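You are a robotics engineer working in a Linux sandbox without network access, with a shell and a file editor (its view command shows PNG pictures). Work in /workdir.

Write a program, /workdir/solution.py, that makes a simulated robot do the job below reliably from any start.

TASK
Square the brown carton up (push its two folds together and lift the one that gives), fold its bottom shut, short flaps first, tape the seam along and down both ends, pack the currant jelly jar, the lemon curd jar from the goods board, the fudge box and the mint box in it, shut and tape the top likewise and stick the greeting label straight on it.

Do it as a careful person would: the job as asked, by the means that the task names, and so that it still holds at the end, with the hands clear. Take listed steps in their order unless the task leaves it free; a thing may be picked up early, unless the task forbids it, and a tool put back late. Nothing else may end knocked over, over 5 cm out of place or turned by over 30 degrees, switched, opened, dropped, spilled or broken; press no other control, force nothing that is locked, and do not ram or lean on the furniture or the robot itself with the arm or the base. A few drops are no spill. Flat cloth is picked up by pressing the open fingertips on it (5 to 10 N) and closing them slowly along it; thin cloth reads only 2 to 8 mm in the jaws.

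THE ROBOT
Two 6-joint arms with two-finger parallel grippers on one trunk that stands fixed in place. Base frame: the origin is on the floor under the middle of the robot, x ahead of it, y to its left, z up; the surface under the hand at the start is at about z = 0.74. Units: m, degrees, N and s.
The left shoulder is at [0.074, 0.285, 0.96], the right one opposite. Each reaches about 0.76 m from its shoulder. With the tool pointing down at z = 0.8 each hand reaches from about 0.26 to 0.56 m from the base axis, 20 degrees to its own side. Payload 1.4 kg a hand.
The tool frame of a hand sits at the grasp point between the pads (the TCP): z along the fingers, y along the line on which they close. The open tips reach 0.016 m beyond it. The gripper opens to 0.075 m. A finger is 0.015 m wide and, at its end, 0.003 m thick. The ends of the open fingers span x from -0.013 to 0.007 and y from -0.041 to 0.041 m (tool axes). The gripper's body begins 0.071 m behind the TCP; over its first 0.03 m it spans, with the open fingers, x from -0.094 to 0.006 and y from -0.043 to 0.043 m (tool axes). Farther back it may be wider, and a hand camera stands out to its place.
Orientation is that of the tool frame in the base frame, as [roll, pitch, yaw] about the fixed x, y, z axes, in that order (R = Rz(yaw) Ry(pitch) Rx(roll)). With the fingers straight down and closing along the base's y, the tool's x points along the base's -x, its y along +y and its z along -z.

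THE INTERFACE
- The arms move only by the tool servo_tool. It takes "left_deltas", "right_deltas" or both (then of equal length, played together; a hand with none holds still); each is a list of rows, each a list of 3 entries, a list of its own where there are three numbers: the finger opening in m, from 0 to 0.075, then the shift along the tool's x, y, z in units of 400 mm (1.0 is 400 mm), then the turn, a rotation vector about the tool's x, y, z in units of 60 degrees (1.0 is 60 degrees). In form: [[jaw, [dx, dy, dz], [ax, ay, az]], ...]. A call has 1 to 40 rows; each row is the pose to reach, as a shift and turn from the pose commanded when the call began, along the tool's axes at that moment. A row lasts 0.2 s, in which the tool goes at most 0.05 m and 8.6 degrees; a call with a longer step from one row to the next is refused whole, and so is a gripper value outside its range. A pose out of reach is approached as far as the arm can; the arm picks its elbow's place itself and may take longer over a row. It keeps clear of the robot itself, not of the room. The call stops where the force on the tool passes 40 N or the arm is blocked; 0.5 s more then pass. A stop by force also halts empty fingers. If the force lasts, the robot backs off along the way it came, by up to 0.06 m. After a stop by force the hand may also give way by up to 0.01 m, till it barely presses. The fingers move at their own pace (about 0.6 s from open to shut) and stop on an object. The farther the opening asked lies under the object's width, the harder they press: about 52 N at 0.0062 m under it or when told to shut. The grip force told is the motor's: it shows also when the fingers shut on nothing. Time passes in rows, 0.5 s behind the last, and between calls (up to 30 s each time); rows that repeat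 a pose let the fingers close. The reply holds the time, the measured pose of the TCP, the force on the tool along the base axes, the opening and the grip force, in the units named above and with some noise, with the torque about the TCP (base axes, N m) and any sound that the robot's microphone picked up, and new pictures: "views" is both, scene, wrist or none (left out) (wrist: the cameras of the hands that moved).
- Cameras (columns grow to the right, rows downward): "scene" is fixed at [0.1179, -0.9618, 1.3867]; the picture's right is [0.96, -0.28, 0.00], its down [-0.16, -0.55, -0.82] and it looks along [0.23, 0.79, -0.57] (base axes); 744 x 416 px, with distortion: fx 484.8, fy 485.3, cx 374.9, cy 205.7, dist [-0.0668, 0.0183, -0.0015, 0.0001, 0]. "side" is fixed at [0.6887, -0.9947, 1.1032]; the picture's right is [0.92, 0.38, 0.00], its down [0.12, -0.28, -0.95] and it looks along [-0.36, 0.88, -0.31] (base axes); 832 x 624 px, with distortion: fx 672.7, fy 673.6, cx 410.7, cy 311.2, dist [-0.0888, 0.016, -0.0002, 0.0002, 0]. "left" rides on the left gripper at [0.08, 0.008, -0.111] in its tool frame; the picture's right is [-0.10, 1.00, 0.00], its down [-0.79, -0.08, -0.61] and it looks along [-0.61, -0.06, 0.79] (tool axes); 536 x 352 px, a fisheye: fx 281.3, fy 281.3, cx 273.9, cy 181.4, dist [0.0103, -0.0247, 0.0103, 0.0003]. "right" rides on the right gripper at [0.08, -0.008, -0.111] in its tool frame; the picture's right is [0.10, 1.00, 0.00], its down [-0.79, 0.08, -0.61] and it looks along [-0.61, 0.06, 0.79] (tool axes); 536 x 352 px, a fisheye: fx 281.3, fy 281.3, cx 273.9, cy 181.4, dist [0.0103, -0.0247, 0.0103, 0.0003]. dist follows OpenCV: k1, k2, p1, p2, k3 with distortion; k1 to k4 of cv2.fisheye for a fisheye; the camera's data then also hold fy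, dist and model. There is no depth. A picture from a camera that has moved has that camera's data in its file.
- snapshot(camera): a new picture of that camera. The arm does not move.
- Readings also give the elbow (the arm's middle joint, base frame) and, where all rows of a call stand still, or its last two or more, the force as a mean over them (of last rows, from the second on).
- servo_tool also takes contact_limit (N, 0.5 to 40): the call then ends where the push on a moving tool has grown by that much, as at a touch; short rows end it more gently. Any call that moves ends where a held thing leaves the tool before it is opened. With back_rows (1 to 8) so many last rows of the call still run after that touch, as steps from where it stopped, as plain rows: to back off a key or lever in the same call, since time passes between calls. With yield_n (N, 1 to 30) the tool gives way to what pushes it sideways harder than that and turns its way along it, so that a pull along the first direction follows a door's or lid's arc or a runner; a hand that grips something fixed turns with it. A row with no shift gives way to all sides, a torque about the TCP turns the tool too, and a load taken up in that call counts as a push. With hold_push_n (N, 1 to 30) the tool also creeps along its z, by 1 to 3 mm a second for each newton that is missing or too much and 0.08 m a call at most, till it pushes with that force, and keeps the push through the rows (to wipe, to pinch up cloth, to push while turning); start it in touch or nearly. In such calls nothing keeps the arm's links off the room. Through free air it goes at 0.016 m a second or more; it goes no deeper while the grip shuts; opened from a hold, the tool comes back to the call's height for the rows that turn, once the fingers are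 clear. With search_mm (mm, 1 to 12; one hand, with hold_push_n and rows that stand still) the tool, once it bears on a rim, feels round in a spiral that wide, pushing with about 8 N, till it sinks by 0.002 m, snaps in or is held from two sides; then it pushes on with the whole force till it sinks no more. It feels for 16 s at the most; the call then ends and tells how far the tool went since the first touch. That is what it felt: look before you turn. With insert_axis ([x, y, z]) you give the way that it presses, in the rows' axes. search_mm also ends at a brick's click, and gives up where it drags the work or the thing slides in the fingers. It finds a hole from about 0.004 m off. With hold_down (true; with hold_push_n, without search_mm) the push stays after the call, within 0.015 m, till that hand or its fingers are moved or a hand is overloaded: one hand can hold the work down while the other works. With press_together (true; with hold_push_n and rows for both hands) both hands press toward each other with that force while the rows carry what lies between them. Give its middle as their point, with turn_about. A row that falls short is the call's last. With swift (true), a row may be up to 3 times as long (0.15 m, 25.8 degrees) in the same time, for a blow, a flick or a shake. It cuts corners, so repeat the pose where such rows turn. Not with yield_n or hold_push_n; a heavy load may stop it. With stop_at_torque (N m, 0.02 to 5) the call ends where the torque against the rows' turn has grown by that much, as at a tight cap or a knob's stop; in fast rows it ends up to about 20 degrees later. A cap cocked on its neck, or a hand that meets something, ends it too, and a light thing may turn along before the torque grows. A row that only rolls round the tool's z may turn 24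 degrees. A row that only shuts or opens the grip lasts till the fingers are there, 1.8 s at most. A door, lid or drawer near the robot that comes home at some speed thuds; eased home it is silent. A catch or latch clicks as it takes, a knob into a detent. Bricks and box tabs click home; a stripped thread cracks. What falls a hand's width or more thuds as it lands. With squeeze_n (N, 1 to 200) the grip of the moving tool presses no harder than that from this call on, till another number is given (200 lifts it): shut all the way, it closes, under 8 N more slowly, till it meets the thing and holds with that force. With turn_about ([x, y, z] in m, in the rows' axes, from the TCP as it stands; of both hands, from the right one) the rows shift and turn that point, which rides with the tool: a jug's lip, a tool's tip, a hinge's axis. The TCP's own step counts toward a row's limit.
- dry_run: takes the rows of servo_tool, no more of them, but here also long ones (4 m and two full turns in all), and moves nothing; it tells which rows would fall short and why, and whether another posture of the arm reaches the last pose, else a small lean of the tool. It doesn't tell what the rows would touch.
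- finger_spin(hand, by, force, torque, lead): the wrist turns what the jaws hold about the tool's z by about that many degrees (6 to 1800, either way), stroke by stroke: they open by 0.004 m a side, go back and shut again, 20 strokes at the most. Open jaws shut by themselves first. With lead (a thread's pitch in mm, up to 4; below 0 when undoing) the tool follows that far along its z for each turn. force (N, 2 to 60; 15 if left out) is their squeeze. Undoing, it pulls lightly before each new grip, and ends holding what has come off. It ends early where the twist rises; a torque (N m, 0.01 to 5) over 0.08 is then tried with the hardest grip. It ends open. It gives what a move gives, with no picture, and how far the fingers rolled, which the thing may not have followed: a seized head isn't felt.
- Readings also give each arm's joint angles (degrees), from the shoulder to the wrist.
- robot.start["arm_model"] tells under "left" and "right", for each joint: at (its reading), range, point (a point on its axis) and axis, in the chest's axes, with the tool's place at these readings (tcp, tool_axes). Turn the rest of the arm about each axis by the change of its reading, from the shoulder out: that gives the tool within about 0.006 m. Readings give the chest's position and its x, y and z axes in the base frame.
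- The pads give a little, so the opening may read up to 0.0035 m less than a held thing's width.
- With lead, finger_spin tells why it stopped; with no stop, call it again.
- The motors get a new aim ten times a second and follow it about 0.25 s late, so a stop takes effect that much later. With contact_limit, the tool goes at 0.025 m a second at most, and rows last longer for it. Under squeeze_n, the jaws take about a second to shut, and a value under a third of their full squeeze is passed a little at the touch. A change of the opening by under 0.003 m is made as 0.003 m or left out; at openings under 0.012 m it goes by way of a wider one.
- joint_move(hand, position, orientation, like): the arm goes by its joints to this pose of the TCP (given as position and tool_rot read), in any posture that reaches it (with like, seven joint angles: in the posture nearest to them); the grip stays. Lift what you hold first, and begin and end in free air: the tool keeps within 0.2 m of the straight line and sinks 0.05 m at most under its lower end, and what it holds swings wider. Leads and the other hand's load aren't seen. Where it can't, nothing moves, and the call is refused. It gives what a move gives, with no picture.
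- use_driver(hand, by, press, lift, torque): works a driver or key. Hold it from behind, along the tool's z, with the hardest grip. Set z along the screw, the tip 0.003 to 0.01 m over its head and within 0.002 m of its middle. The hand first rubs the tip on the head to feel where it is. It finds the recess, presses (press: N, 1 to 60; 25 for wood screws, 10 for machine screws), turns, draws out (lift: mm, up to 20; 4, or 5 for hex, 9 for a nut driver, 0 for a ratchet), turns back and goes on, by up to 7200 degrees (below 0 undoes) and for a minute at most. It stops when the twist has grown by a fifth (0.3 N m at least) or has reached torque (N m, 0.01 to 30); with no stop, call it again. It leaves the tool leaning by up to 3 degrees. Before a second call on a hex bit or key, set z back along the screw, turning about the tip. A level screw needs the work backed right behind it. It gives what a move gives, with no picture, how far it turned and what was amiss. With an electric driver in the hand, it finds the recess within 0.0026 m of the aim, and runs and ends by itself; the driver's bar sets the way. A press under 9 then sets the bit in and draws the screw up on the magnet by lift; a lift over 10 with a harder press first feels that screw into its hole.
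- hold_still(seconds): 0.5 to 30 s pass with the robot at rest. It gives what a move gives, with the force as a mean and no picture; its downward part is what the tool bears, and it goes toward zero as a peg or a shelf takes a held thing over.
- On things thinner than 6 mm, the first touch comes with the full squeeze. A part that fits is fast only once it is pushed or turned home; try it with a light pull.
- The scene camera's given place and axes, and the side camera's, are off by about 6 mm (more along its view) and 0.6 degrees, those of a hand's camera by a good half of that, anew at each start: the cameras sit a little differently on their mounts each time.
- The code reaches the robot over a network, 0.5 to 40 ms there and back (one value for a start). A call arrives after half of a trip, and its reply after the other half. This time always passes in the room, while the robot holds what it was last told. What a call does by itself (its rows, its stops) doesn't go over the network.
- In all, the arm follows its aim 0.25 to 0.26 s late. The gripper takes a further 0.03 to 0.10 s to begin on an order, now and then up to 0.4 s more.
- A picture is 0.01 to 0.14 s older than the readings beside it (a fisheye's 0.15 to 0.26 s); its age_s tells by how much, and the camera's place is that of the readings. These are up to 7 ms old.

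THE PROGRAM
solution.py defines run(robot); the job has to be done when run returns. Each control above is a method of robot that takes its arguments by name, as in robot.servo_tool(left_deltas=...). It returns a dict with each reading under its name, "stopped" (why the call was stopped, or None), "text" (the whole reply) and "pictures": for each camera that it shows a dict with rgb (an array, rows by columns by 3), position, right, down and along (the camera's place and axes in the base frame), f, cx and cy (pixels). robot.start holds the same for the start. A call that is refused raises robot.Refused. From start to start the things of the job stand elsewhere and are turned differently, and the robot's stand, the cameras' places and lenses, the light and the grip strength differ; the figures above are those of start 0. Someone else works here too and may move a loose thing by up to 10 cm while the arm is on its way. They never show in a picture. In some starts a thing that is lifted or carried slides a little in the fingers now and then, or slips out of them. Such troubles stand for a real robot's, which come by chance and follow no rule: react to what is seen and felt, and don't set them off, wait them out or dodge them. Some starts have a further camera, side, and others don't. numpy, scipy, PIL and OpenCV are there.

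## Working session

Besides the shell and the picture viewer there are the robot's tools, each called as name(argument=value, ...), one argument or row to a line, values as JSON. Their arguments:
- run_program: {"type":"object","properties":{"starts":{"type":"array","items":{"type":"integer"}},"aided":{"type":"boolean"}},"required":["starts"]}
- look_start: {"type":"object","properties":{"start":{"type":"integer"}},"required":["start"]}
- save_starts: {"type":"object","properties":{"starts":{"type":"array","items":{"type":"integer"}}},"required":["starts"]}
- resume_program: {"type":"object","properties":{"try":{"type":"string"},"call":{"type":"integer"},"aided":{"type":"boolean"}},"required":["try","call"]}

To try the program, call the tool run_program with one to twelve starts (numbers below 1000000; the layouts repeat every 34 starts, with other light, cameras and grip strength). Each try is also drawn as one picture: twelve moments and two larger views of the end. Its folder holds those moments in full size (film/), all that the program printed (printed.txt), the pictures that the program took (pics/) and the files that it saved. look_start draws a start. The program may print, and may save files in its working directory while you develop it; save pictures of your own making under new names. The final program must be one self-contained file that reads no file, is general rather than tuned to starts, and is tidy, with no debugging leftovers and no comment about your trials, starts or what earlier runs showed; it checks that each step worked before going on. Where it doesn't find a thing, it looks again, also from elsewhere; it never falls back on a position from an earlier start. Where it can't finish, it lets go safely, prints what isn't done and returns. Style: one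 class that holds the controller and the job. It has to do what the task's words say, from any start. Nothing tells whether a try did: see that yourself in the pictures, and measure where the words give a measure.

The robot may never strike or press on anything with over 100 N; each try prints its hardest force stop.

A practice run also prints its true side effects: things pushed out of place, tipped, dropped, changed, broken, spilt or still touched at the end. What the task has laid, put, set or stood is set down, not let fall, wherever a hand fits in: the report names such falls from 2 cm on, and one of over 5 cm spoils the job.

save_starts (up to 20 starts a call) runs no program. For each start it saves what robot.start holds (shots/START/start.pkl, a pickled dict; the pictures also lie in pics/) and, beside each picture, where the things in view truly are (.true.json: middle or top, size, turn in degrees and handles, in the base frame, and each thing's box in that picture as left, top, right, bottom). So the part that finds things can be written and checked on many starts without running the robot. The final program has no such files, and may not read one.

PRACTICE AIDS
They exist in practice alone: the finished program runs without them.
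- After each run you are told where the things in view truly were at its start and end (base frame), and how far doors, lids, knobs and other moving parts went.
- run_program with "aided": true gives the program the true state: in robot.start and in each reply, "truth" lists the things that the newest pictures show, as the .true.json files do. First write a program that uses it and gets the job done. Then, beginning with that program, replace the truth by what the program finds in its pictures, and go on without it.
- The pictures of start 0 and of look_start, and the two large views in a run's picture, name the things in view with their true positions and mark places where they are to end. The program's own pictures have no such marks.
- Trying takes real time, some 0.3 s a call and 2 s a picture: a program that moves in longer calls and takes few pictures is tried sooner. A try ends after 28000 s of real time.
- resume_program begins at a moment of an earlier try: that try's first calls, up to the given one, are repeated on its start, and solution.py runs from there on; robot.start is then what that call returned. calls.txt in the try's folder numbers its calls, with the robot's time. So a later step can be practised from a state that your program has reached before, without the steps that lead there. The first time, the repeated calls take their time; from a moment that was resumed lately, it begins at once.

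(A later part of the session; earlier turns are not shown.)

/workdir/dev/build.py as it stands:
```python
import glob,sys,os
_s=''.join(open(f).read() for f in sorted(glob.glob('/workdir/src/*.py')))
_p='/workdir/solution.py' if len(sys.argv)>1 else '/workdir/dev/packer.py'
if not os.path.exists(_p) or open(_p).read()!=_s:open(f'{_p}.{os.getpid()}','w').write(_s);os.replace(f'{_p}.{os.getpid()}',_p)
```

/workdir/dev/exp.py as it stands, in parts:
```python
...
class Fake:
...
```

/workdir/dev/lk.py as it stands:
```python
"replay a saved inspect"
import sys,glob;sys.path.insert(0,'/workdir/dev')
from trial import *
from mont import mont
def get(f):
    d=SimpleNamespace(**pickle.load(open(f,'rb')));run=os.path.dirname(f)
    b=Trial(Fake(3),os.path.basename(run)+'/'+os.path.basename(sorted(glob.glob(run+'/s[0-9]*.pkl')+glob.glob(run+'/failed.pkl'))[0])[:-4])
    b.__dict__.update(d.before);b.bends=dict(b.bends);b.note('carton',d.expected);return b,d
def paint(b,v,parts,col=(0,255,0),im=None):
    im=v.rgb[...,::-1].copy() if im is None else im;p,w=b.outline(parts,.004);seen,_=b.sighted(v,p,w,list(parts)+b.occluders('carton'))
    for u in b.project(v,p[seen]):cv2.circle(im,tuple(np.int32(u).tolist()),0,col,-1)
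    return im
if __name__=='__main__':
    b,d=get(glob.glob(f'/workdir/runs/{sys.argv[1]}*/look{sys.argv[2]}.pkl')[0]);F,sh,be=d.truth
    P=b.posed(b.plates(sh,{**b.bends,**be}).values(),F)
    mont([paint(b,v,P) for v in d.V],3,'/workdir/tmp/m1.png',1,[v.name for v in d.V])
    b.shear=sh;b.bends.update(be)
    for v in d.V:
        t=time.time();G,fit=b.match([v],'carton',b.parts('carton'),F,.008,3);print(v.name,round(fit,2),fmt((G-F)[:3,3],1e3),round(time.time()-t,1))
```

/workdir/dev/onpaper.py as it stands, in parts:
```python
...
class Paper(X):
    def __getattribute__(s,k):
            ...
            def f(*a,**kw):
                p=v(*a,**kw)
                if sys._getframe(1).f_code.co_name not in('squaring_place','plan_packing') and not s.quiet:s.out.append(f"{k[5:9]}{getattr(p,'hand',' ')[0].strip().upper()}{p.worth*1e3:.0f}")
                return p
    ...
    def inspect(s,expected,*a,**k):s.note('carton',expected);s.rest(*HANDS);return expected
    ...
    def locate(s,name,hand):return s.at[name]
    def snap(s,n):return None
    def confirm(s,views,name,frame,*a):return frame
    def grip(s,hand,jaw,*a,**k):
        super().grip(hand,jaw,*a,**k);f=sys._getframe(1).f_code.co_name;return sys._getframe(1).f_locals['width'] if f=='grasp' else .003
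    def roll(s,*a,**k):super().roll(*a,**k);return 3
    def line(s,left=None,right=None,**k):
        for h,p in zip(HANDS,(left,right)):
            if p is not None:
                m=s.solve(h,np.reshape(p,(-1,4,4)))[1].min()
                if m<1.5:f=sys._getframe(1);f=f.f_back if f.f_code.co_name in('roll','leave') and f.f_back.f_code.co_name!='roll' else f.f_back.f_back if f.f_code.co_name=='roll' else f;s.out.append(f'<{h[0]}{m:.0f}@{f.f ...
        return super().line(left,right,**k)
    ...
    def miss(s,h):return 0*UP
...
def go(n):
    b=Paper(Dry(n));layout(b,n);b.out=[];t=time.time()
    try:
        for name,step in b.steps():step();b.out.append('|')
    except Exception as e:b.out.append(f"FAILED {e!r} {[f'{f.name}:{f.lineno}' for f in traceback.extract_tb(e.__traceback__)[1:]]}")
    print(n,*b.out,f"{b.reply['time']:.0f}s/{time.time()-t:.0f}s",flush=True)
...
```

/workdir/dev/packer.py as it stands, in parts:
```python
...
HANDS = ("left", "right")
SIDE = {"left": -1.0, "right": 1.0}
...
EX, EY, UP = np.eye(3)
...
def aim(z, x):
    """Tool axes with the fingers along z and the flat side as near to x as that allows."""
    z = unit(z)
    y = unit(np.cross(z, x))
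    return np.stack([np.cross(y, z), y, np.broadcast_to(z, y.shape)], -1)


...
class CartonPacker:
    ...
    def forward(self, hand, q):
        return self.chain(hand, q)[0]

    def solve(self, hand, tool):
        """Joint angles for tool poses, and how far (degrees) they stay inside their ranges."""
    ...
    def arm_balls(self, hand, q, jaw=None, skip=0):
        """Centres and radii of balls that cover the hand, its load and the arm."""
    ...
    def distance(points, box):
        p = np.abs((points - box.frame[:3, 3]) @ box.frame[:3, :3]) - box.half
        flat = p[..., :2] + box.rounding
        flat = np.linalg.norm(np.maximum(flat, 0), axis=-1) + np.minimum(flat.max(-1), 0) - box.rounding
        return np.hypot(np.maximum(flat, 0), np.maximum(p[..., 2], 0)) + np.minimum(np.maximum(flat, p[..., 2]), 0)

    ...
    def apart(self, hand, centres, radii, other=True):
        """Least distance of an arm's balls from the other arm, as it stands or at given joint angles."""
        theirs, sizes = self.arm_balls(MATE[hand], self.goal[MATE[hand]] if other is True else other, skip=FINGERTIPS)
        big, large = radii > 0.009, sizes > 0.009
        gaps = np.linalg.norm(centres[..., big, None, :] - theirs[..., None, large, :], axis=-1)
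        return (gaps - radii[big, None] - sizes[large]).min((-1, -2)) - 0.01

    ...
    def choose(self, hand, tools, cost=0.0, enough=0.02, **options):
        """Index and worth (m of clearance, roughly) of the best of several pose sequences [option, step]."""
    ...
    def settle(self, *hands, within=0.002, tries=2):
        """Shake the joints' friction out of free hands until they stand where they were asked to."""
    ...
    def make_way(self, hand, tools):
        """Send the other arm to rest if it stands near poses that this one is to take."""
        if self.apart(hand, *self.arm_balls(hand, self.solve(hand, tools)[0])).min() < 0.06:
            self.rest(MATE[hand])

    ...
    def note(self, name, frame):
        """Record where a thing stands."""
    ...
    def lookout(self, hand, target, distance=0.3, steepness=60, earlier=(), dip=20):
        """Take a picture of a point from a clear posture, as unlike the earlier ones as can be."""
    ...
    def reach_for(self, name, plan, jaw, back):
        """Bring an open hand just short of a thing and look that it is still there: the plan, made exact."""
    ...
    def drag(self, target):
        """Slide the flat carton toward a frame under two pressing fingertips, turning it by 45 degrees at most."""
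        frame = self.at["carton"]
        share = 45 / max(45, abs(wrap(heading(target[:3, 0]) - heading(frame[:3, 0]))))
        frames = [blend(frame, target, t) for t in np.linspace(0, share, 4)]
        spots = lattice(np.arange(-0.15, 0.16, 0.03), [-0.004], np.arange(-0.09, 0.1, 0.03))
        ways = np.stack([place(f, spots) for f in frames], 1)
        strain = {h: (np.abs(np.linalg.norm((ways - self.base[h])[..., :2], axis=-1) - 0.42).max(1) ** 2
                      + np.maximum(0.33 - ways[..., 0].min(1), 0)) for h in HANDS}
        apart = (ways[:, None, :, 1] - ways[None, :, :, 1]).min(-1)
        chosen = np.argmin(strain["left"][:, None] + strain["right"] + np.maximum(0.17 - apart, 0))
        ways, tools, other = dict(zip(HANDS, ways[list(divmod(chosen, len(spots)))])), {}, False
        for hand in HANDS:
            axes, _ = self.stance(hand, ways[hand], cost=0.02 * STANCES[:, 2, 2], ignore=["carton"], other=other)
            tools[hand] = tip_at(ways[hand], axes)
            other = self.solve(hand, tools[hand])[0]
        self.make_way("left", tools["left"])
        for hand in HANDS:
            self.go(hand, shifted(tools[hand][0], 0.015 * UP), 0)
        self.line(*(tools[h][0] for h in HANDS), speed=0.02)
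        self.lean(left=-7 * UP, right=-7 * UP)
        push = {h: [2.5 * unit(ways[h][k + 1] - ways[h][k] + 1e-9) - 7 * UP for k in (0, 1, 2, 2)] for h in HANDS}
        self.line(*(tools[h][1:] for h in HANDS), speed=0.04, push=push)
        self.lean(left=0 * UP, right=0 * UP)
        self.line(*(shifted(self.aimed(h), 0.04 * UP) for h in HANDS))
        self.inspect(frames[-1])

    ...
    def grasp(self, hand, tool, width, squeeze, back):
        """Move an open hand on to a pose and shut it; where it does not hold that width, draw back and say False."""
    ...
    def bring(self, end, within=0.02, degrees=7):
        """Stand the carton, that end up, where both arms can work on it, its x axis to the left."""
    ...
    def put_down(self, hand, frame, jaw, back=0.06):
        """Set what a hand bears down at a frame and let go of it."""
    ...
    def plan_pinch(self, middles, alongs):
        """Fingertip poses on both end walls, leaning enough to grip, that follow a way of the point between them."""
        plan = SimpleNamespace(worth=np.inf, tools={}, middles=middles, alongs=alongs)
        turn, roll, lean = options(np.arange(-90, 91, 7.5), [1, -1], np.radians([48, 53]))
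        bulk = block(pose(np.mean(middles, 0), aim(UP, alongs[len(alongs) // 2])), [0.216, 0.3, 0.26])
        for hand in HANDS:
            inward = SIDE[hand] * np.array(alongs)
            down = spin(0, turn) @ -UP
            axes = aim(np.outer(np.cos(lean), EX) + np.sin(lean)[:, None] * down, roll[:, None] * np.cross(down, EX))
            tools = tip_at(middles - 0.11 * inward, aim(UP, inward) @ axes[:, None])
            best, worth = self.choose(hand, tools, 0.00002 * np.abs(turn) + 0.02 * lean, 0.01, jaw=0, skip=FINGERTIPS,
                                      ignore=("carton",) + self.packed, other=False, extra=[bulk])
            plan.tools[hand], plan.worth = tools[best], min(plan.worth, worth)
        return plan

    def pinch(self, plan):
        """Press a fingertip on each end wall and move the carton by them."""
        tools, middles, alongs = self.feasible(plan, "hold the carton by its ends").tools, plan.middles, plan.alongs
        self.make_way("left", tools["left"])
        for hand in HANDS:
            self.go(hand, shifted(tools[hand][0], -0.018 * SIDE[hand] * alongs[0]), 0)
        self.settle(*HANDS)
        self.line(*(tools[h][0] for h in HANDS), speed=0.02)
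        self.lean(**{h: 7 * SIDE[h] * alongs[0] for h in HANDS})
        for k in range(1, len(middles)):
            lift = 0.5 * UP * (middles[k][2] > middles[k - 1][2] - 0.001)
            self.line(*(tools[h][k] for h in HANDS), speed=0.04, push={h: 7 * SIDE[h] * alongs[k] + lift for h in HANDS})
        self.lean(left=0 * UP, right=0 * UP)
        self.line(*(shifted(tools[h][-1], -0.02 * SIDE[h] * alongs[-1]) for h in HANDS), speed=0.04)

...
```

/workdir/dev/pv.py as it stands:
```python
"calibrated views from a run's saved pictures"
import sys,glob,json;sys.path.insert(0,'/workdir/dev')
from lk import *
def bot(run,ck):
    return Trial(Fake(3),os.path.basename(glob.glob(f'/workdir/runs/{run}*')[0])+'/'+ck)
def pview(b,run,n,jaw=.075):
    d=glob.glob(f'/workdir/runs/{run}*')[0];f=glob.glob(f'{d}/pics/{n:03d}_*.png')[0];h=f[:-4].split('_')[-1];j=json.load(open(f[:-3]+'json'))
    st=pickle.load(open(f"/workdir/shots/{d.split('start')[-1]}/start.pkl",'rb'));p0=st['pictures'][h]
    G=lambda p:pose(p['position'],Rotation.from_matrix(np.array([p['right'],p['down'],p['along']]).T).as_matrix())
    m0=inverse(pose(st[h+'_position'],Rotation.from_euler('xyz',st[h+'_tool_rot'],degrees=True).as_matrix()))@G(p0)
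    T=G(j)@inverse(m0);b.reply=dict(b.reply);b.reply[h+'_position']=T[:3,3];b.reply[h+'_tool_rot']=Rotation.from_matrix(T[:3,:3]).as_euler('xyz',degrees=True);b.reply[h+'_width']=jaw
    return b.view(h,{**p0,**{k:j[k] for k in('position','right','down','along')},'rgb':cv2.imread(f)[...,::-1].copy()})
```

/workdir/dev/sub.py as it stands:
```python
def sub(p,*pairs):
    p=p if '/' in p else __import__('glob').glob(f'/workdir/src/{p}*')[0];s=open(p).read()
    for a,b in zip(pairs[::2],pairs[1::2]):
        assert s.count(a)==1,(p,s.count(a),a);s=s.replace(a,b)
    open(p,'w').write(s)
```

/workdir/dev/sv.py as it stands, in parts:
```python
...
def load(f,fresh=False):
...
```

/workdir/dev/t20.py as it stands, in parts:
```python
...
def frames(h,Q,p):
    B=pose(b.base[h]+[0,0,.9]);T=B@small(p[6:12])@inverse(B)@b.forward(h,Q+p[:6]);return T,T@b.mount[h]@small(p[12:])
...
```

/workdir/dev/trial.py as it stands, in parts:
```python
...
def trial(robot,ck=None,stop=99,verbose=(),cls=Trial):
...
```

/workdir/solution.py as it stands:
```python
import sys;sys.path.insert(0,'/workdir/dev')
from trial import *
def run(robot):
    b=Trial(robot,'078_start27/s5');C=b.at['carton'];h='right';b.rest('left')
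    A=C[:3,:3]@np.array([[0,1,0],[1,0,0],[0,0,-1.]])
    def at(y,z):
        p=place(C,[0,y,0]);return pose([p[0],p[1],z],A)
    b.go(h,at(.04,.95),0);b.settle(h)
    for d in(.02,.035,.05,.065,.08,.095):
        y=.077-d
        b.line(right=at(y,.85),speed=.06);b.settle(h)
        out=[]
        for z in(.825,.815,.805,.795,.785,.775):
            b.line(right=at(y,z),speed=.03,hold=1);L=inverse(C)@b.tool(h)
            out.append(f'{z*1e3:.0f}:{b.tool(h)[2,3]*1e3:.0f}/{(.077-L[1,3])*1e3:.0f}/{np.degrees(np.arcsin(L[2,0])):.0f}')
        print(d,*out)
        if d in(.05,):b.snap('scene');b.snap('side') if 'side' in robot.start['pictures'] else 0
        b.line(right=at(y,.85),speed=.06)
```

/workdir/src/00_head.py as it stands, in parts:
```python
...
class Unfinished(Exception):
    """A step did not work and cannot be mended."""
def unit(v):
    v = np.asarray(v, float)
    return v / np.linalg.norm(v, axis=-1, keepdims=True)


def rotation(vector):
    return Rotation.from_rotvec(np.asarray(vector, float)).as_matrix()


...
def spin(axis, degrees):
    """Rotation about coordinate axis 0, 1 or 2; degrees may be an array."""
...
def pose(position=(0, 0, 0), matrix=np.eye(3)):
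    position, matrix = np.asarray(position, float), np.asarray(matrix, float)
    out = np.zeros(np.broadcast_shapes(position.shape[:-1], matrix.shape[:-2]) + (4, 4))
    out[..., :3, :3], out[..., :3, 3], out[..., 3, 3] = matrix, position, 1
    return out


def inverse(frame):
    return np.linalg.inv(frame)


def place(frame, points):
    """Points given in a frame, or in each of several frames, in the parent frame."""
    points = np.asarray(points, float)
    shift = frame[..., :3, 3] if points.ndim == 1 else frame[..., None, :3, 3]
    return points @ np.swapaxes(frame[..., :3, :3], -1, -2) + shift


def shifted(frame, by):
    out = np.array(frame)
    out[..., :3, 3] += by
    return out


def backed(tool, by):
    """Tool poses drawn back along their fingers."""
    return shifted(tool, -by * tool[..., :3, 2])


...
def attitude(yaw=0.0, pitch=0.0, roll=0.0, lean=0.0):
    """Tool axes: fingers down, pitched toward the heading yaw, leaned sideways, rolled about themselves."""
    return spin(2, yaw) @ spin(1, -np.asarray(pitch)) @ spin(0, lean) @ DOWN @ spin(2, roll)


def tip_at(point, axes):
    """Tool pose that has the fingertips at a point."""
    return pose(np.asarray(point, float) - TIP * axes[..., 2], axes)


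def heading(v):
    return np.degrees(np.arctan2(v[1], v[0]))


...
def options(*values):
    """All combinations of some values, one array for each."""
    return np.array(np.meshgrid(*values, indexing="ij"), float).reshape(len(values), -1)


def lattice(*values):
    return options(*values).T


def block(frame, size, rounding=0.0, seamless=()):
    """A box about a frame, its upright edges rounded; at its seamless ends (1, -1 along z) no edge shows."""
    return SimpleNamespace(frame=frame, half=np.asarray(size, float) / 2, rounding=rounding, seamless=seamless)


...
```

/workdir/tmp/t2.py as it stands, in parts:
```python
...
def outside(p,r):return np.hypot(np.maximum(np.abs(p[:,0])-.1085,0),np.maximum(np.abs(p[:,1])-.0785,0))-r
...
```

```bash
cd /workdir; cat > src/80_pack.py <<'E'

    # ------------------------------------------------------------------ packing

    def plan_taking(self, name, hand, frames, pitch=0, costs=0.0):
        """A hand's best grip from above on one of the goods, at the best of some frames."""
        jar, along = name.endswith("jar"), SLOTS[name][-1] * (hand == "right")
        grips = (pose(matrix=spin(2, np.arange(0, 360, 15 if jar else 180)))
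                 @ pose([0, -along, 0.059 if jar else 0.044], spin(2, 90) @ attitude(0, pitch)))
        tools = (np.array(frames)[:, None] @ grips).reshape(-1, 4, 4)
        best, worth = self.choose(hand, np.stack([backed(tools, 0.06), tools, shifted(tools, 0.03 * UP)], 1),
                                  np.repeat(costs + np.zeros(len(frames)), len(grips)), 0.008, jaw=OPEN,
                                  ignore=[name, "goods board"], other=False)
        return SimpleNamespace(hand=hand, frame=frames[best // len(grips)], grip=grips[best % len(grips)], worth=worth)

    def plan_packing(self, name):
        """The right hand takes the thing upright if it can; else the left hand moves it to where it can."""
        plan = self.plan_taking(name, "right", [self.at[name]])
        if plan.worth > -0.002:
            return plan
        x, y, yaw = options(np.arange(max(self.edge + 0.045, 0.26), 0.53, 0.015), np.arange(-0.26, 0.13, 0.015),
                            [0] if name.endswith("jar") else [70, 95, 120])
        spots = np.c_[x, y, 0 * x + TABLE]
        board = self.distance(spots + 0.004 * UP, block(self.at["goods board"], [0.18, 0.18, 1]))
        spots[:, 2] += BOARD * (board < 0)
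        room = np.minimum(self.room((spots + 0.03 * UP)[:, None], (name, "goods board")) - 0.035, np.abs(board) + 0.012 * (board < 0))
        costs = 0.3 * np.maximum(np.hypot(x - 0.06, y + 0.3) - 0.43, 0) + np.maximum(0.045 - room, 0) - 0.01 * y
        order = np.argsort(costs)[:80]
        spots = pose(spots[order], spin(2, yaw[order]))
        costs = costs[order] - [max(self.plan_taking(name, "right", [spot]).worth, -0.05) for spot in spots]
        plans = []
        for pitch in (10, 0, 20, 30, 40):
            take, put = self.plan_taking(name, "left", [self.at[name]], pitch), self.plan_taking(name, "left", spots, pitch, costs)
            plans.append(SimpleNamespace(hand="left", grip=take.grip, frame=put.frame @ put.grip @ inverse(take.grip),
                                         worth=min(take.worth, put.worth, self.plan_taking(name, "right", [put.frame]).worth)))
        return max(plans, key=lambda plan: plan.worth)

    def plan_slot(self, name):
        """The right hand's poses over the carton and down in it; the wrist turns from the slot only as its joints need."""
        x, y, yaw, lean, _ = SLOTS[name]
        carton, turns = self.at["carton"], np.arange(-24, 25, 3)
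        tool = carton @ pose([x, y, 0], spin(2, yaw + 180) @ spin(0, -lean) @ DOWN)
        foot = place(tool @ self.load["right"].frame, lattice([-0.025, 0.025], [0], [0]))
        tool = shifted(tool, (TABLE + 2 * CARD - foot[:, 2].min()) * UP)
        low = tool @ pose(-WRIST_TO_TCP) @ pose(matrix=spin(2, turns)) @ pose(WRIST_TO_TCP)
        tilt = rotation(-0.22 * unit(np.cross(UP, carton[:3, 3] - self.base["right"])))
        high = pose(low[:, :3, 3] + 0.4 * (carton - low)[:, :3, 3] * [1, 1, 0] + 0.192 * UP, tilt @ low[:, :3, :3])
        best, worth = self.choose("right", np.stack([high, shifted(low, 0.09 * UP), low], 1), 0.0004 * np.abs(turns), 0.01,
                                  jaw=0.06, ignore=("carton",) + self.packed, other=False)
        return SimpleNamespace(high=high[best], low=low[best], worth=worth)

    def lower_in(self, name, width):
        """Set what the right hand bears down in its slot, once the carton is seen to be in place."""
        for attempt in range(3):
            high = self.plan_slot(name).high
            self.make_way("right", high)
            self.go("right", high, speed=0.18, hold=2)
            if self.confirm([self.snap("right")], "carton", self.at["carton"]) is not None or True:
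                break
        low = self.plan_slot(name).low
        self.line(right=shifted(low, 0.09 * UP), speed=0.08)
        self.settle("right")
        self.line(right=shifted(low, 0.012 * UP), speed=0.05)
        self.line(right=shifted(low, -0.003 * UP), speed=0.02, hold=1)
        if self.miss("right")[2] > 0.017:
            self.line(right=[shifted(low, 0.09 * UP), high], speed=0.06)
            raise Unfinished(f"the {name} does not go down into the carton")
        frame = low @ self.load["right"].frame
        self.load["right"] = None
        self.grip("right", 0, 2)
        self.grip("right", width + 0.008)
        self.line(right=[shifted(low, 0.09 * UP), shifted(high, -0.02 * UP)], speed=0.08)
        self.note(name, pose(np.r_[frame[:2, 3], TABLE + 2 * CARD], spin(2, heading(frame[:3, 0]))))
        self.packed += (name,)

    def pack(self, name):
        """Put one of the goods into the carton."""
        jar = name.endswith("jar")
        width, height = (0.053, 0.072) if jar else (0.05, 0.042)
        balls = np.c_[lattice([0], [0] if jar else [-0.01, 0.01], [0.025, height - 0.022]), [0.028] * (4 - 2 * jar)]
        for attempt in range(6):
            self.bring("top", 0.03, 9)
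            plan = self.reach_for(name, lambda: self.feasible(self.plan_packing(name), f"reach the {name}"), OPEN, 0.06)
            hand, tool = plan.hand, self.at[name] @ plan.grip
            if not self.grasp(hand, tool, width, 25, 0.06):
                continue
            self.take(name, hand, inverse(plan.grip), 0.22 if jar else 0.07, balls, (0, 0, height / 2))
            self.line(**{hand: shifted(tool, 0.03 * UP)}, speed=0.08)
            if hand == "right":
                self.lower_in(name, width)
                self.lookout("right", self.at[name][:3, 3] + height * UP, 0.3, 80)
                return self.inspect(self.at["carton"])
            self.put_down(hand, plan.frame, OPEN)
        raise Unfinished(f"the {name} cannot be packed")

    @staticmethod
    def feasible(plan, what):
        if plan.worth < -0.05:
            raise Unfinished(f"the arms cannot {what}")
        return plan
E
python3 - <<'E'
import sys;sys.path.insert(0,'/workdir/dev')
from sub import sub
sub('00_','''# Where the goods go in the carton's frame: the jars share one end, so that the other end's flap can be bent far in.
SLOTS = dict(zip(GOODS, [(-0.072, -0.032), (-0.072, 0.032), (0.035, -0.037), (0.035, 0.034)]))''',
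'''# The hand just fits into the carton, upright and with its camera outside. For each of the goods: the hand's place in the
# carton's frame, its camera's heading, its lean, and how far off the middle it holds the thing.
SLOTS = dict(zip(GOODS, [(-0.071, 0.001, 177, 0, 0), (-0.01, 0.041, 107, 0, 0),
                         (0.076, -0.027, 0, -17, 0.015), (0.068, 0.023, 0, 14, 0.006)]))''')
sub('10_','[(x, 0, -0.122, 0.009) for x in (0, 0.02, 0.04, 0.06)]','[(x, 0, -0.128, 0.009) for x in (0, 0.02, 0.04, 0.06)]')
E
cat > tmp/t1.py <<'E'
import sys;sys.path.insert(0,'/workdir/dev')
from pv import *
b=bot('078','s5')
for n in GOODS:
    p=b.plan_taking(n,'right',[b.at[n]]);b.take(n,'right',inverse(p.grip),.1,np.zeros((1,4)));p=b.plan_slot(n);L=inverse(b.at['carton'])@p.low
    print(n,round(p.worth,4),L[:3,3],p.low[2,3],L[:3,0],L[:3,2],b.solve('right',np.array([p.high,shifted(p.low,.09*UP),p.low]))[1],(L@b.load['right'].frame)[:3,3])
E
export OMP_NUM_THREADS=1; python3 tmp/t1.py; (timeout 550 python3 dev/onpaper.py 27 0 1 2 > tmp/o1.txt &  timeout 550 python3 dev/onpaper.py 18 32 3 5 > tmp/o2.txt; wait); cat tmp/o1.txt tmp/o2.txt | sed 's/^\([0-9]*\) \([^|]*|\)\{6\}/\1/'
```

```text
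currant jelly jar 0.007 [-0.0708  0.0033  0.0132] 0.8059999999999999 [-0.9945  0.1045  0.    ] [ 0.  0. -1.] [15.5307 11.5929 11.6419] [-0.0708  0.0033 -0.0458]
lemon curd jar 0.007 [-0.01    0.041   0.0132] 0.8059999999999999 [-0.2924  0.9563 -0.    ] [ 0.  0. -1.] [20.8192 28.1984 46.2108] [-0.01    0.041  -0.0458]
fudge box 0.01 [ 0.076  -0.027   0.0036] 0.796386701880442 [ 1. -0. -0.] [ 0.     -0.2924 -0.9563] [47.4009 42.2663 42.1824] [ 0.061  -0.0399 -0.0385]
mint box 0.0069 [0.068  0.023  0.0029] 0.7957410593461354 [ 1. -0. -0.] [-0.      0.2419 -0.9703] [ 7.4186 15.2111 32.2591] [ 0.062   0.0336 -0.0398]
27 packR8 slot4 slot4 FAILED KeyError('right') ['<lambda>:2128', 'pack:2043', 'lookout:1119'] 468s/72s
0 packR8 slot3 slot3 FAILED KeyError('right') ['<lambda>:2128', 'pack:2043', 'lookout:1119'] 496s/47s
1 packL8 packR8 slot3 slot3 FAILED KeyError('right') ['<lambda>:2128', 'pack:2043', 'lookout:1119'] 536s/67s
2 packL8 packR8 slot4 slot4 FAILED KeyError('right') ['<lambda>:2128', 'pack:2043', 'lookout:1119'] 485s/37s
18 packR8 slot4 slot4 FAILED KeyError('right') ['<lambda>:2128', 'pack:2043', 'lookout:1119'] 511s/104s
32 | squa8 | carrR10 | creaR9 creaR6 hold8 long12 long12 | gunR12 gunR12 shut11 stea12 | pinc10 pinc10 pinc2 FAILED Unfinished("a place is out of the right arm's reach") ['turn_over:1935', 'bring:1539', 'shove:1921', 'pinch:1904', 'go:582'] 419s/15s
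3 packL8 packR8 slot4 slot4 FAILED KeyError('right') ['<lambda>:2128', 'pack:2043', 'lookout:1119'] 493s/60s
5 | squa8 | carrR10 | creaR9 creaR6 hold8 long12 long12 | gunR12 gunR12 shut11 stea12 | pinc10 pinc10 pinc10 FAILED Unfinished("a place is out of the right arm's reach") ['turn_over:1935', 'bring:1539', 'shove:1921', 'pinch:1904', 'go:582'] 425s/18s
```

```bash
cd /workdir; python3 - <<'E'
import sys;sys.path.insert(0,'/workdir/dev')
from sub import sub
sub('78_','''            tools = tip_at(middles - 0.11 * inward, aim(UP, inward) @ axes[:, None])
''','''            tools = tip_at(middles - 0.11 * inward, aim(UP, inward) @ axes[:, None])
            tools = np.concatenate([shifted(tools[:, :1], -0.018 * inward[0]), tools, shifted(tools[:, -1:], -0.018 * inward[-1])], 1)
''','''self.go(hand, shifted(tools[hand][0], -0.018 * SIDE[hand] * alongs[0]), 0)''','''self.go(hand, tools[hand][0], 0)''',
'''self.line(*(tools[h][0] for h in HANDS), speed=0.02)''','''self.line(*(tools[h][1] for h in HANDS), speed=0.02)''',
'''self.line(*(tools[h][k] for h in HANDS), speed=0.04, push''','''self.line(*(tools[h][k + 1] for h in HANDS), speed=0.04, push''',
'''self.line(*(shifted(tools[h][-1], -0.02 * SIDE[h] * alongs[-1]) for h in HANDS), speed=0.04)''','''self.line(*(tools[h][-1] for h in HANDS), speed=0.04)''')
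s=open('dev/onpaper.py').read()
s=s.replace("    def snap(s,n):return None\n","""    def snap(s,n):return None
    def lookout(s,*a,**k):return None
    def route(s,*a,**k):
        t=time.process_time()
        try:return super().route(*a,**k)
        finally:
            t=time.process_time()-t;f=sys._getframe(2)
            if t>3:s.out.append(f'(route {t:.0f}s {f.f_code.co_name}:{f.f_lineno})')
""").replace("'squaring_place','plan_packing'","'squaring_place','plan_packing','<listcomp>'")
open('dev/onpaper.py','w').write(s)
E
export OMP_NUM_THREADS=1; python3 dev/build.py; (timeout 550 python3 dev/onpaper.py 27 0 1 > tmp/o1.txt &  timeout 550 python3 dev/onpaper.py 32 5 3 > tmp/o2.txt; wait); cat tmp/o1.txt tmp/o2.txt | sed 's/^\([0-9]*\) \([^|]*|\)\{5\}/\1/'
```

```text
27 pinc4 pinc9 pinc10 (route 7s pinch:1905) | packR8 (route 4s reach_for:1151) slot4 (route 9s lower_in:2010) slot4 | packL8 packR8 slot4 slot4 | packL8 packR8 slot5 slot5 | packL8 packR8 slot-3 slot-3 | creaR12 creaR0 hold8 long2 long12 | gunR12 shut11 stea6 (route 5s rest:620) | labeL6 | gunR12 | | 957s/65s
0 pinc7 pinc10 pinc-7 (route 8s pinch:1905) | packR8 slot3 slot3 | packR8 slot4 slot4 | packR0 slot5 slot5 | packR3 slot2 slot2 | pinc5 creaR12 creaR0 hold8 long-15 long0 | gunR12 shut11 stea12 (route 7s rest:620) | labeL6 | gunR12 | | 950s/77s
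1 pinc2 pinc7 pinc10 pinc10 pinc6 | packL8 (route 4s reach_for:1151) (route 9s put_down:1738) packR8 slot3 slot3 | packR8 (route 4s reach_for:1151) slot4 (route 6s lower_in:2010) slot4 | packL8 (route 6s reach_for:1151) (route 5s put_down:1738) packR8 slot5 slot5 | packL8 packR8 slot-2 slot-2 | creaR12 creaR0 hold8 long9 long12 | gunR12 shut11 stea7 (route 7s rest:620) | labeL6 | gunR12 | | 1001s/115s
32 pinc10 pinc5 pinc-2 (route 3s pinch:1905) | packL8 packR8 slot4 slot4 | packL8 (route 6s reach_for:1151) (route 8s put_down:1738) packR8 slot4 slot4 | packL8 packR8 slot5 slot5 | packL2 (route 7s reach_for:1151) (route 8s put_down:1738) packR8 slot-6 slot-6 | creaR12 creaR0 hold8 long-7 long12 | gunR12 shut11 stea12 | labeL6 | gunR12 | | 975s/70s
5 pinc10 pinc8 pinc9 (route 5s pinch:1905) | packR8 slot3 (route 5s lower_in:2010) slot3 | packL8 packR8 slot4 slot4 | packL8 packR8 slot5 slot5 | packL8 packR8 slot-9 slot-9 | creaR12 creaR0 hold8 long-0 long12 | gunR12 shut11 stea12 | labeL6 | gunR12 | | 976s/49s
3 pinc7 pinc10 pinc10 (route 8s pinch:1905) | packL8 (route 9s reach_for:1151) (route 10s put_down:1738) packR8 slot4 slot4 | packR4 (route 7s reach_for:1151) slot4 (route 7s lower_in:2010) slot4 | packL8 (route 3s put_down:1738) packR8 slot5 slot5 | packL8 packR8 slot-3 slot-3 | creaR12 creaR0 hold8 long-3 long12 | gunR12 shut11 stea12 (route 7s rest:620) | labeL6 (route 8s reach_for:1151) | gunR12 | | 972s/105s
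```

```bash
cd /workdir; python3 - <<'E'
import sys;sys.path.insert(0,'/workdir/dev')
from sub import sub
sub('80_','''+ 0.192 * UP, tilt @ low[:, :3, :3])''','''+ 0.192 * UP, tilt @ aim(-UP, low[:, :3, 0]))''')
s=open('dev/onpaper.py').read()
s=s.replace("""            if t>3:s.out.append(f'(route {t:.0f}s {f.f_code.co_name}:{f.f_lineno})')""","""            if t>3:s.out.append(f'(route {t:.0f}s {f.f_code.co_name}:{f.f_lineno})');pickle.dump(({x:y for x,y in s.__dict__.items() if x!='robot'},a,k),open(f'/workdir/tmp/route{f.f_lineno}.pkl','wb'))""")
open('dev/onpaper.py','w').write(s)
E
rm -f tmp/route*.pkl; export OMP_NUM_THREADS=1; timeout 550 python3 dev/onpaper.py 3 | sed 's/^\([0-9]*\) \([^|]*|\)\{5\}/\1/'; cat > tmp/t3.py <<'E'
import sys,glob;sys.path.insert(0,'/workdir/dev')
from pv import *
for f in sorted(glob.glob('/workdir/tmp/route*.pkl')):
    d,a,k=pickle.load(open(f,'rb'));b=X(Fake(3));b.__dict__.update(d);h=a[0]
    def why(q):
        c,r=b.arm_balls(h,q,k['jaw']);g={n:(b.distance(c,o)-r) for n,o in b.obstacles.items()};n=min(g,key=lambda n:g[n].min());o=b.apart(h,c,r)
        return f"{n}#{g[n].argmin()}:{g[n].min()*1e3:.0f}" if g[n].min()<o else f'arm:{o*1e3:.0f}'
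    t=time.time();w=b.route(*a,**k);print(f[-13:],h,round(time.time()-t),len(w))
    for q in w:print('    ',np.degrees(q).round(),b.forward(h,q)[:3,3].round(2),why(q))
E
python3 tmp/t3.py
```

```text
3 pinc7 pinc10 pinc10 (route 8s pinch:1905) | packL8 (route 8s reach_for:1151) (route 12s put_down:1738) packR8 slot4 slot4 | packR4 (route 10s reach_for:1151) slot4 (route 9s lower_in:2010) slot4 | packL8 (route 3s put_down:1738) packR8 slot5 slot5 | packL8 packR8 slot4 slot4 | creaR12 creaR0 hold8 long-3 long12 | gunR12 shut11 stea12 (route 6s rest:620) | labeL6 (route 6s reach_for:1151) | gunR12 | | 973s/103s
route1151.pkl left 8 2
     [-25.   5. 100.  55.  90.   0.] [0.36 0.44 0.98] left shoulder#55:51
     [ 36.  59.  76.  -6. 130. -63.] [0.62 0.06 0.85] left shoulder#55:24
route1738.pkl left 3 3
     [ 12.  52.  66.  61.  60. -87.] [0.52 0.16 0.82] goods board 0#52:22
     [10. 19. 96. 29. 84. -8.] [0.51 0.21 0.95] left shoulder#59:45
     [ 53.  37.  94.  45. 120.  82.] [ 0.34 -0.    0.81] table#52:22
route1905.pkl right 6 2
     [-35.   5. 100.  55.  90.   0.] [ 0.34 -0.49  0.98] right shoulder#55:51
     [ -8.  74.  41.  67.  34. -62.] [ 0.56 -0.26  0.78] carton left#1:17
route2010.pkl right 7 3
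     [  52.   61.   45.   74.   90. -103.] [0.41 0.08 0.84] right shoulder#57:25
     [ 65.  39.  33.  43. 135. -67.] [0.42 0.13 1.22] right shoulder#57:29
     [ 20.  19.  78.  70.  90. -34.] [ 0.42 -0.2   1.  ] carton top front#51:45
/route620.pkl left 5 2
     [30. 66. 42. 59. 38. 16.] [ 0.43 -0.07  0.88] carton top back#1:22
     [-25.   5. 100.  55.  90.   0.] [0.36 0.44 0.98] left shoulder#55:51
```

```bash
cd /workdir; python3 - <<'E'
import sys;sys.path.insert(0,'/workdir/dev')
from sub import sub
sub('10_','((shoulder + elbow) / 2, 0.04)]','(0.35 * shoulder + 0.65 * elbow, 0.04)]')
E
python3 dev/build.py; cat > solution.py <<'E'
import sys;sys.path.insert(0,'/workdir/dev')
from trial import *
def run(robot):
    trial(robot,{27:'078/s5'} if robot.start['time']>0 else None)
E
export OMP_NUM_THREADS=1; (timeout 550 python3 dev/onpaper.py 3 18 7 9 11 13 > tmp/o1.txt 2>&1 &) ; cat src/50_fit.py
```

```text
    # ------------------------------------------------------------------ matching shapes to pictures

    @staticmethod
    def tones(rgb):
        """Redness, blueness and lightness of colours, on a log scale."""
        return np.log(rgb.astype(np.float32) + 10) @ np.float32([[1, 0, 0], [-1, -1, 1], [0, 1, 0]])

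    def slopes(self, rgb):
        """Colour gradients as complex numbers (down the rows + i along them), in units of the picture's grain."""
        tones = cv2.GaussianBlur(self.tones(rgb) * np.float32([1.5, 1.5, 1]), (0, 0), 0.9)
        slopes = cv2.Sobel(tones, -1, 0, 1) + np.complex64(1j) * cv2.Sobel(tones, -1, 1, 0)
        return slopes / (2 * np.median(np.linalg.norm(slopes[::3, ::3], axis=-1)) + 0.004)

    @staticmethod
    def edge_field(slopes, floor=1.0):
        """Strength and doubled direction of the edges, much the same for faint and for strong ones."""
        field = (slopes ** 2).sum(-1) / (cv2.GaussianBlur((np.abs(slopes) ** 2).sum(-1), (0, 0), 2.5) + floor)
        field = np.dstack([field.real, field.imag]).astype(np.float32)
        return field - cv2.GaussianBlur(field, (0, 0), 8)

    @staticmethod
    def outline(parts, spacing=0.006):
        """Points and directions along the edges of boxes and the upper rims of round parts."""
        points, ways = [], []
        for part in parts:
            half = part.half
            if part.rounding:
                axes = spin(2, np.linspace(0, 360, int(9 * half[0] / spacing) + 6, endpoint=False))
                lines = [(axes @ (half * [1, 0, 1]), axes[..., 1])]
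            else:
                lines = []
                for axis, signs in itertools.product(np.flatnonzero(half > 0.005), [(1, 1), (1, -1), (-1, 1), (-1, -1)]):
                    count, way = int(2 * half[axis] / spacing), np.eye(3)[axis]
                    along = ((np.arange(count) + 0.5) * 2 / count - 1)[:, None] * way
                    if axis or signs[1] not in part.seamless:
                        lines.append((half * (np.insert(signs, axis, 0) + along), np.tile(way, (count, 1))))
            points += [place(part.frame, line) for line, _ in lines]
            ways += [way @ part.frame[:3, :3].T for _, way in lines]
        return np.vstack(points), np.vstack(ways)

    @staticmethod
    def in_sight(eye, points, solids):
        """Which points have no solid between them and the eye."""
        free = np.ones(len(points), bool)
        for solid in solids:
            start = (points - solid.frame[:3, 3]) @ solid.frame[:3, :3]
            way = (eye - points) @ solid.frame[:3, :3] + 1e-12
            half = solid.half - 0.0002 - np.array([0.3, 0.3, 0]) * solid.rounding
            times = np.array([(-half - start) / way, (half - start) / way])
            enter, leave = times.min(0).max(1), times.max(0).min(1)
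            free &= (enter > leave) | (leave < 0) | (enter > 1)
        return free

    def sighted(self, view, points, ways, solids):
        """Which edge points a picture shows, and the doubled direction across each edge there."""
        uv = self.project(view, points)
        along = (self.project(view, points + 0.001 * ways) - uv) @ [1j, 1]
        seen = self.resample(view, points[None])[1][0] & self.in_sight(view.frame[:3, 3], points, solids)
        seen &= np.abs(along) * np.linalg.norm(points - view.frame[:3, 3], axis=1) > 0.0003 * view.focal[0]
        across = -(along[seen] / np.abs(along[seen])) ** 2
        return seen, np.c_[across.real, across.imag]

    def support(self, view, points, across, blur=0.0):
        """How well edge points [option, point] lie on a picture's edges, blurred by so many metres."""
        if not view.fields:
            view.fields[0] = self.edge_field(self.slopes(view.rgb))
        width = round(blur * view.focal[0] / np.linalg.norm(points[0].mean(0) - view.frame[:3, 3]))
        if width not in view.fields:
            view.fields[width] = cv2.GaussianBlur(view.fields[0], (0, 0), width) * np.hypot(1, width / 1.3)
        values, seen = self.resample(view, points, view.fields[width])
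        return (values * across).sum(-1) * seen

    def occluders(self, name):
        return [box for key, box in self.obstacles.items() if not key.startswith((name, "table", "leaflet"))]

    def match(self, views, name, parts, frame, reach=0.012, turn=6.0, finest=0.0015, plane=np.eye(3)):
        """Slide and turn a shape in a plane until its edges lie on the pictures': its frame and how well it fits."""
        steps = np.array(list(itertools.product(range(-3, 4), range(-3, 4), range(-3, 4) if turn else [0]))) / 3
        while True:
            local, ways = self.outline(parts, 0.006 if reach < 0.006 else 0.012)
            frames = pose(frame[:3, 3] + steps * [reach, reach, 0] @ plane.T,
                          plane @ spin(2, steps[:, 2] * turn) @ plane.T @ frame[:3, :3])
            solids = self.posed(parts, frame) + self.occluders(name)
            total, count = np.zeros(len(steps)), 0
            for view in views:
                seen, across = self.sighted(view, place(frame, local), ways @ frame[:3, :3].T, solids)
                if seen.any():
                    total += self.support(view, place(frames, local[seen]), across, reach / 4).sum(1)
                    count += seen.sum()
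            frame = frames[np.argmax(total - 1e-6 * np.abs(steps).sum(1))]
            if reach < finest:
                return frame, total.max() / (count + 0.1 * len(local))
            reach, turn = reach / 2.5, turn / 2.5

    @staticmethod
    def posed(parts, frame):
        return [block(frame @ part.frame, 2 * part.half, part.rounding, part.seamless) for part in parts]

    def level_field(self, views, points):
        """The edges that all pictures agree on at a level grid of points."""
        total, weights = 0, 0.5
        for view in views:
            rgb, seen = self.resample(view, points)
            steep = unit(view.frame[:3, 3] - points)[..., 2]
            weight = cv2.erode(np.float32(seen * np.clip(3 * steep - 1, 0, 1)), np.ones((5, 5)))[..., None]
            if weight.any():
                tones = cv2.GaussianBlur(self.tones(rgb) * np.float32([1.5, 1.5, 1]), (0, 0), 0.7)
                slopes = cv2.Sobel(tones, -1, 0, 1) + np.complex64(1j) * cv2.Sobel(tones, -1, 1, 0)
                total = total + weight * slopes / np.hypot(np.linalg.norm(slopes, axis=-1, keepdims=True), 0.15)
                weights = weights + weight
        return self.edge_field(total / weights + np.zeros(points.shape), 0.03)

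    def likely_places(self, views, parts, frame, reach, turns):
        """Frames within reach of a given one at which a shape's top outline is seen, the likeliest first."""
        points, ways = self.outline(self.posed(parts, frame), 0.002)
        top = (points[:, 2] > points[:, 2].max() - 0.013) & (np.abs(ways[:, 2]) < 0.2)
        top &= self.in_sight(frame[:3, 3] + 50 * UP, points, self.posed(parts, frame))
        level, points, ways = points[top, 2].mean(), (points[top] - frame[:3, 3]) @ [1, 1j, 0], ways[top] @ [1, 1j, 0]
        step = max(0.002, np.abs(points).max() / 65)
        half = int(np.abs(points).max() / step) + 3
        far = np.broadcast_to(reach, 2) + half * step
        grid = self.grid(pose(np.r_[frame[:2, 3], level]), (-far[0], far[0]), (-far[1], far[1]), step)
        field = cv2.GaussianBlur(self.level_field(views, grid), (0, 0), 0.8)
        angles = np.arange(-turns, turns + 0.01, 2.5 * np.degrees(1 / half))
        scores = []
        for turn in np.exp(1j * np.radians(angles)):
            at, across = points * turn / step + half * (1 + 1j), -(ways * turn) ** 2 / len(points)
            pattern = np.zeros((2 * half + 1, 2 * half + 1, 2), np.float32)
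            np.add.at(pattern, (np.rint(at.real).astype(int), np.rint(at.imag).astype(int)), np.c_[across.real, across.imag])
            scores.append(cv2.matchTemplate(field, pattern, cv2.TM_CCORR))
        best, which = np.max(scores, 0), np.argmax(scores, 0)
        peaks = sorted(zip(*np.nonzero(best >= cv2.dilate(best, np.ones((9, 9))))), key=lambda at: -best[at])[:25]
        return [(pose(np.r_[grid[i + half, j + half, :2], frame[2, 3]], spin(2, angles[which[i, j]]) @ frame[:3, :3]),
                 best[i, j]) for i, j in peaks]

    def hue_share(self, views, frame, hues):
        """For those in view of some points (in a frame) that should each have a hue: the share of pictures that agree."""
        shares = []
        for hue, point in hues:
            points, agree = self.grid(pose(place(frame, point)), (-0.005, 0.006), (-0.005, 0.006), 0.005), [[0] * 3]
            for view in views:
                rgb, seen = self.resample(view, points)
                agree.append((self.tones(rgb[seen]) - self.wood[view.name]) @ HUES[hue] > 1)
            shares += [np.concatenate(agree).mean()] * (sum(map(len, agree)) > 3)
        return shares or [0.0 if hues else 1.0]
```

resume_program(
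  try="078_start27",
  call=278,
  aided=true,
)

```text
start 27: the program ran to its end; ended at 1356 s after 289 calls; force stops 0; side effects: none; picture: runs/080_start27/film.png
truly, at the start (base frame, m): brown carton middle [0.479, -0.176, 0.742], turned -99.0 degrees; currant jelly jar middle [0.366, 0.055, 0.784], turned 92.0 degrees; brown carton inside top [0.435, -0.169, 0.818], turned -99.0 degrees; lemon curd jar middle [0.364, 0.145, 0.784], turned 92.0 degrees; fudge box middle [0.461, 0.058, 0.769], turned 92.0 degrees; mint box middle [0.459, 0.148, 0.769], turned 92.0 degrees; greeting label middle [0.61, 0.105, 0.815], turned -98.0 degrees; brown carton front bottom flap middle [0.391, -0.163, 0.742], turned to 0.0 degrees (shut 90.0, open 0.0); brown carton left bottom flap middle [0.399, -0.133, 0.748], turned to 0.0 degrees (shut 90.0, open 0.0); brown carton back bottom flap middle [0.368, -0.311, 0.751], turned to 0.0 degrees (shut 90.0, open 0.0); brown carton left wall middle [0.483, -0.146, 0.748], turned to 2.0 degrees (shut 90.0, open 0.0); brown carton right bottom flap middle [0.368, -0.341, 0.744], turned to -0.0 degrees (shut 90.0, open 0.0); brown carton back wall middle [0.456, -0.324, 0.751], turned to 178.0 degrees (shut 90.0, open 0.0); brown carton right wall middle [0.452, -0.354, 0.744], turned to 2.0 degrees (shut 90.0, open 0.0); brown carton left top flap middle [0.567, -0.159, 0.748], turned to 0.0 degrees (shut 90.0, open 0.0); brown carton front top flap middle [0.567, -0.189, 0.742], turned to 0.0 degrees (shut 90.0, open 0.0)
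truly, at the end (base frame, m): brown carton middle [0.382, -0.243, 0.792], turned 121.0 degrees; currant jelly jar middle [0.481, -0.267, 0.783], turned 117.0 degrees; lemon curd jar middle [0.416, -0.229, 0.781], turned -159.0 degrees; fudge box middle [0.453, -0.128, 0.768], turned -149.0 degrees; mint box middle [0.391, -0.164, 0.768], turned -148.0 degrees; greeting label middle [0.429, -0.215, 0.845], turned -149.0 degrees; red tape gun middle [0.468, -0.557, 0.769], turned 0.0 degrees; brown carton left top flap middle [0.483, -0.261, 0.839], turned to 89.9 degrees (shut 90.0, open 0.0); brown carton front top flap middle [0.415, -0.223, 0.843], turned to 90.2 degrees (shut 90.0, open 0.0); brown carton left wall middle [0.503, -0.294, 0.792], turned to 89.2 degrees (shut 90.0, open 0.0); brown carton back top flap middle [0.48, -0.182, 0.843], turned to 90.1 degrees (shut 90.0, open 0.0); brown carton front bottom flap middle [0.415, -0.223, 0.742], turned to 90.0 degrees (shut 90.0, open 0.0); brown carton right top flap middle [0.412, -0.144, 0.839], turned to 89.9 degrees (shut 90.0, open 0.0); brown carton back wall middle [0.513, -0.162, 0.792], turned to 90.8 degrees (shut 90.0, open 0.0); goods board middle [0.412, 0.101, 0.744], turned 92.0 degrees
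truly, parts that move: brown carton front bottom flap turns from 90 (shut) to 0 (open) degrees: 0 at the start, 0 to 90.2 on the way, 90 at the end; brown carton left bottom flap turns from 90 (shut) to 0 (open) degrees: 0 at the start, 0 to 89.9 on the way, 89.7 at the end; brown carton back bottom flap turns from 90 (shut) to 0 (open) degrees: 0 at the start, 0 to 90 on the way, 89.9 at the end; brown carton left wall turns from 90 (shut) to 0 (open) degrees: 2 at the start, 2 to 89.2 on the way, 89.2 at the end; brown carton right bottom flap turns from 90 (shut) to 0 (open) degrees: -0 at the start, -0 to 89.9 on the way, 89.7 at the end; brown carton back wall turns from 90 (shut) to 0 (open) degrees: 178 at the start, 90.8 to 178 on the way, 90.8 at the end; brown carton right wall turns from 90 (shut) to 0 (open) degrees: 2 at the start, 2 to 89.2 on the way, 89.2 at the end; brown carton left top flap turns from 90 (shut) to 0 (open) degrees: 0 at the start, 0 to 107 on the way, 89.9 at the end
[299] 722s inspect(2) [437 -196 793] 125 err [-5 -1 1] [-0 0 0] shear 2/1 fit 0.63 
[322] 769s inspect(2) [436 -195 793] 124 err [-6 -0 0] [-0 0 -0] shear 2/1 fit 0.75 
[355] 833s inspect(2) [435 -194 793] 125 err [-8 1 0] [-0 -0 0] shear 2/1 fit 0.58 
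[386] 899s inspect(2) [435 -195 793] 124 err [-8 0 0] [-0 0 -0] shear 2/1 fit 0.73 
[402] 948s inspect(2) [435 -195 793] 126 err [-5 -0 0] [0 0 0] shear 2/1 fit 0.59 tl65/64
[418] 1003s inspect(2) [434 -195 793] 126 err [-7 0 1] [0 -0 -0] shear 2/1 fit 0.78 tl65/64 tr84/78
[437] 1054s inspect(2) [436 -195 793] 125 err [-6 1 1] [0 0 -1] shear 2/1 fit 0.69 tl84/85 tr84/87 tb42/42
[453] 1098s inspect(2) [440 -204 793] 121 err [-7 -1 0] [-0 0 -0] shear 2/1 fit 0.58 tl84/85 tr84/87 tf28/28 tb42/43
[468] 1142s inspect(2) [441 -204 793] 121 err [-6 -1 1] [0 -0 -0] shear 2/1 fit 0.58 tl84/87 tr84/87 tf45/44 tb42/42
[527] 1282s inspect(2) [441 -203 793] 121 err [-6 0 1] [0 -0 -0] shear 2/1 fit 0.45 tl90/90 tr90/90 tf90/90 tb90/90
```

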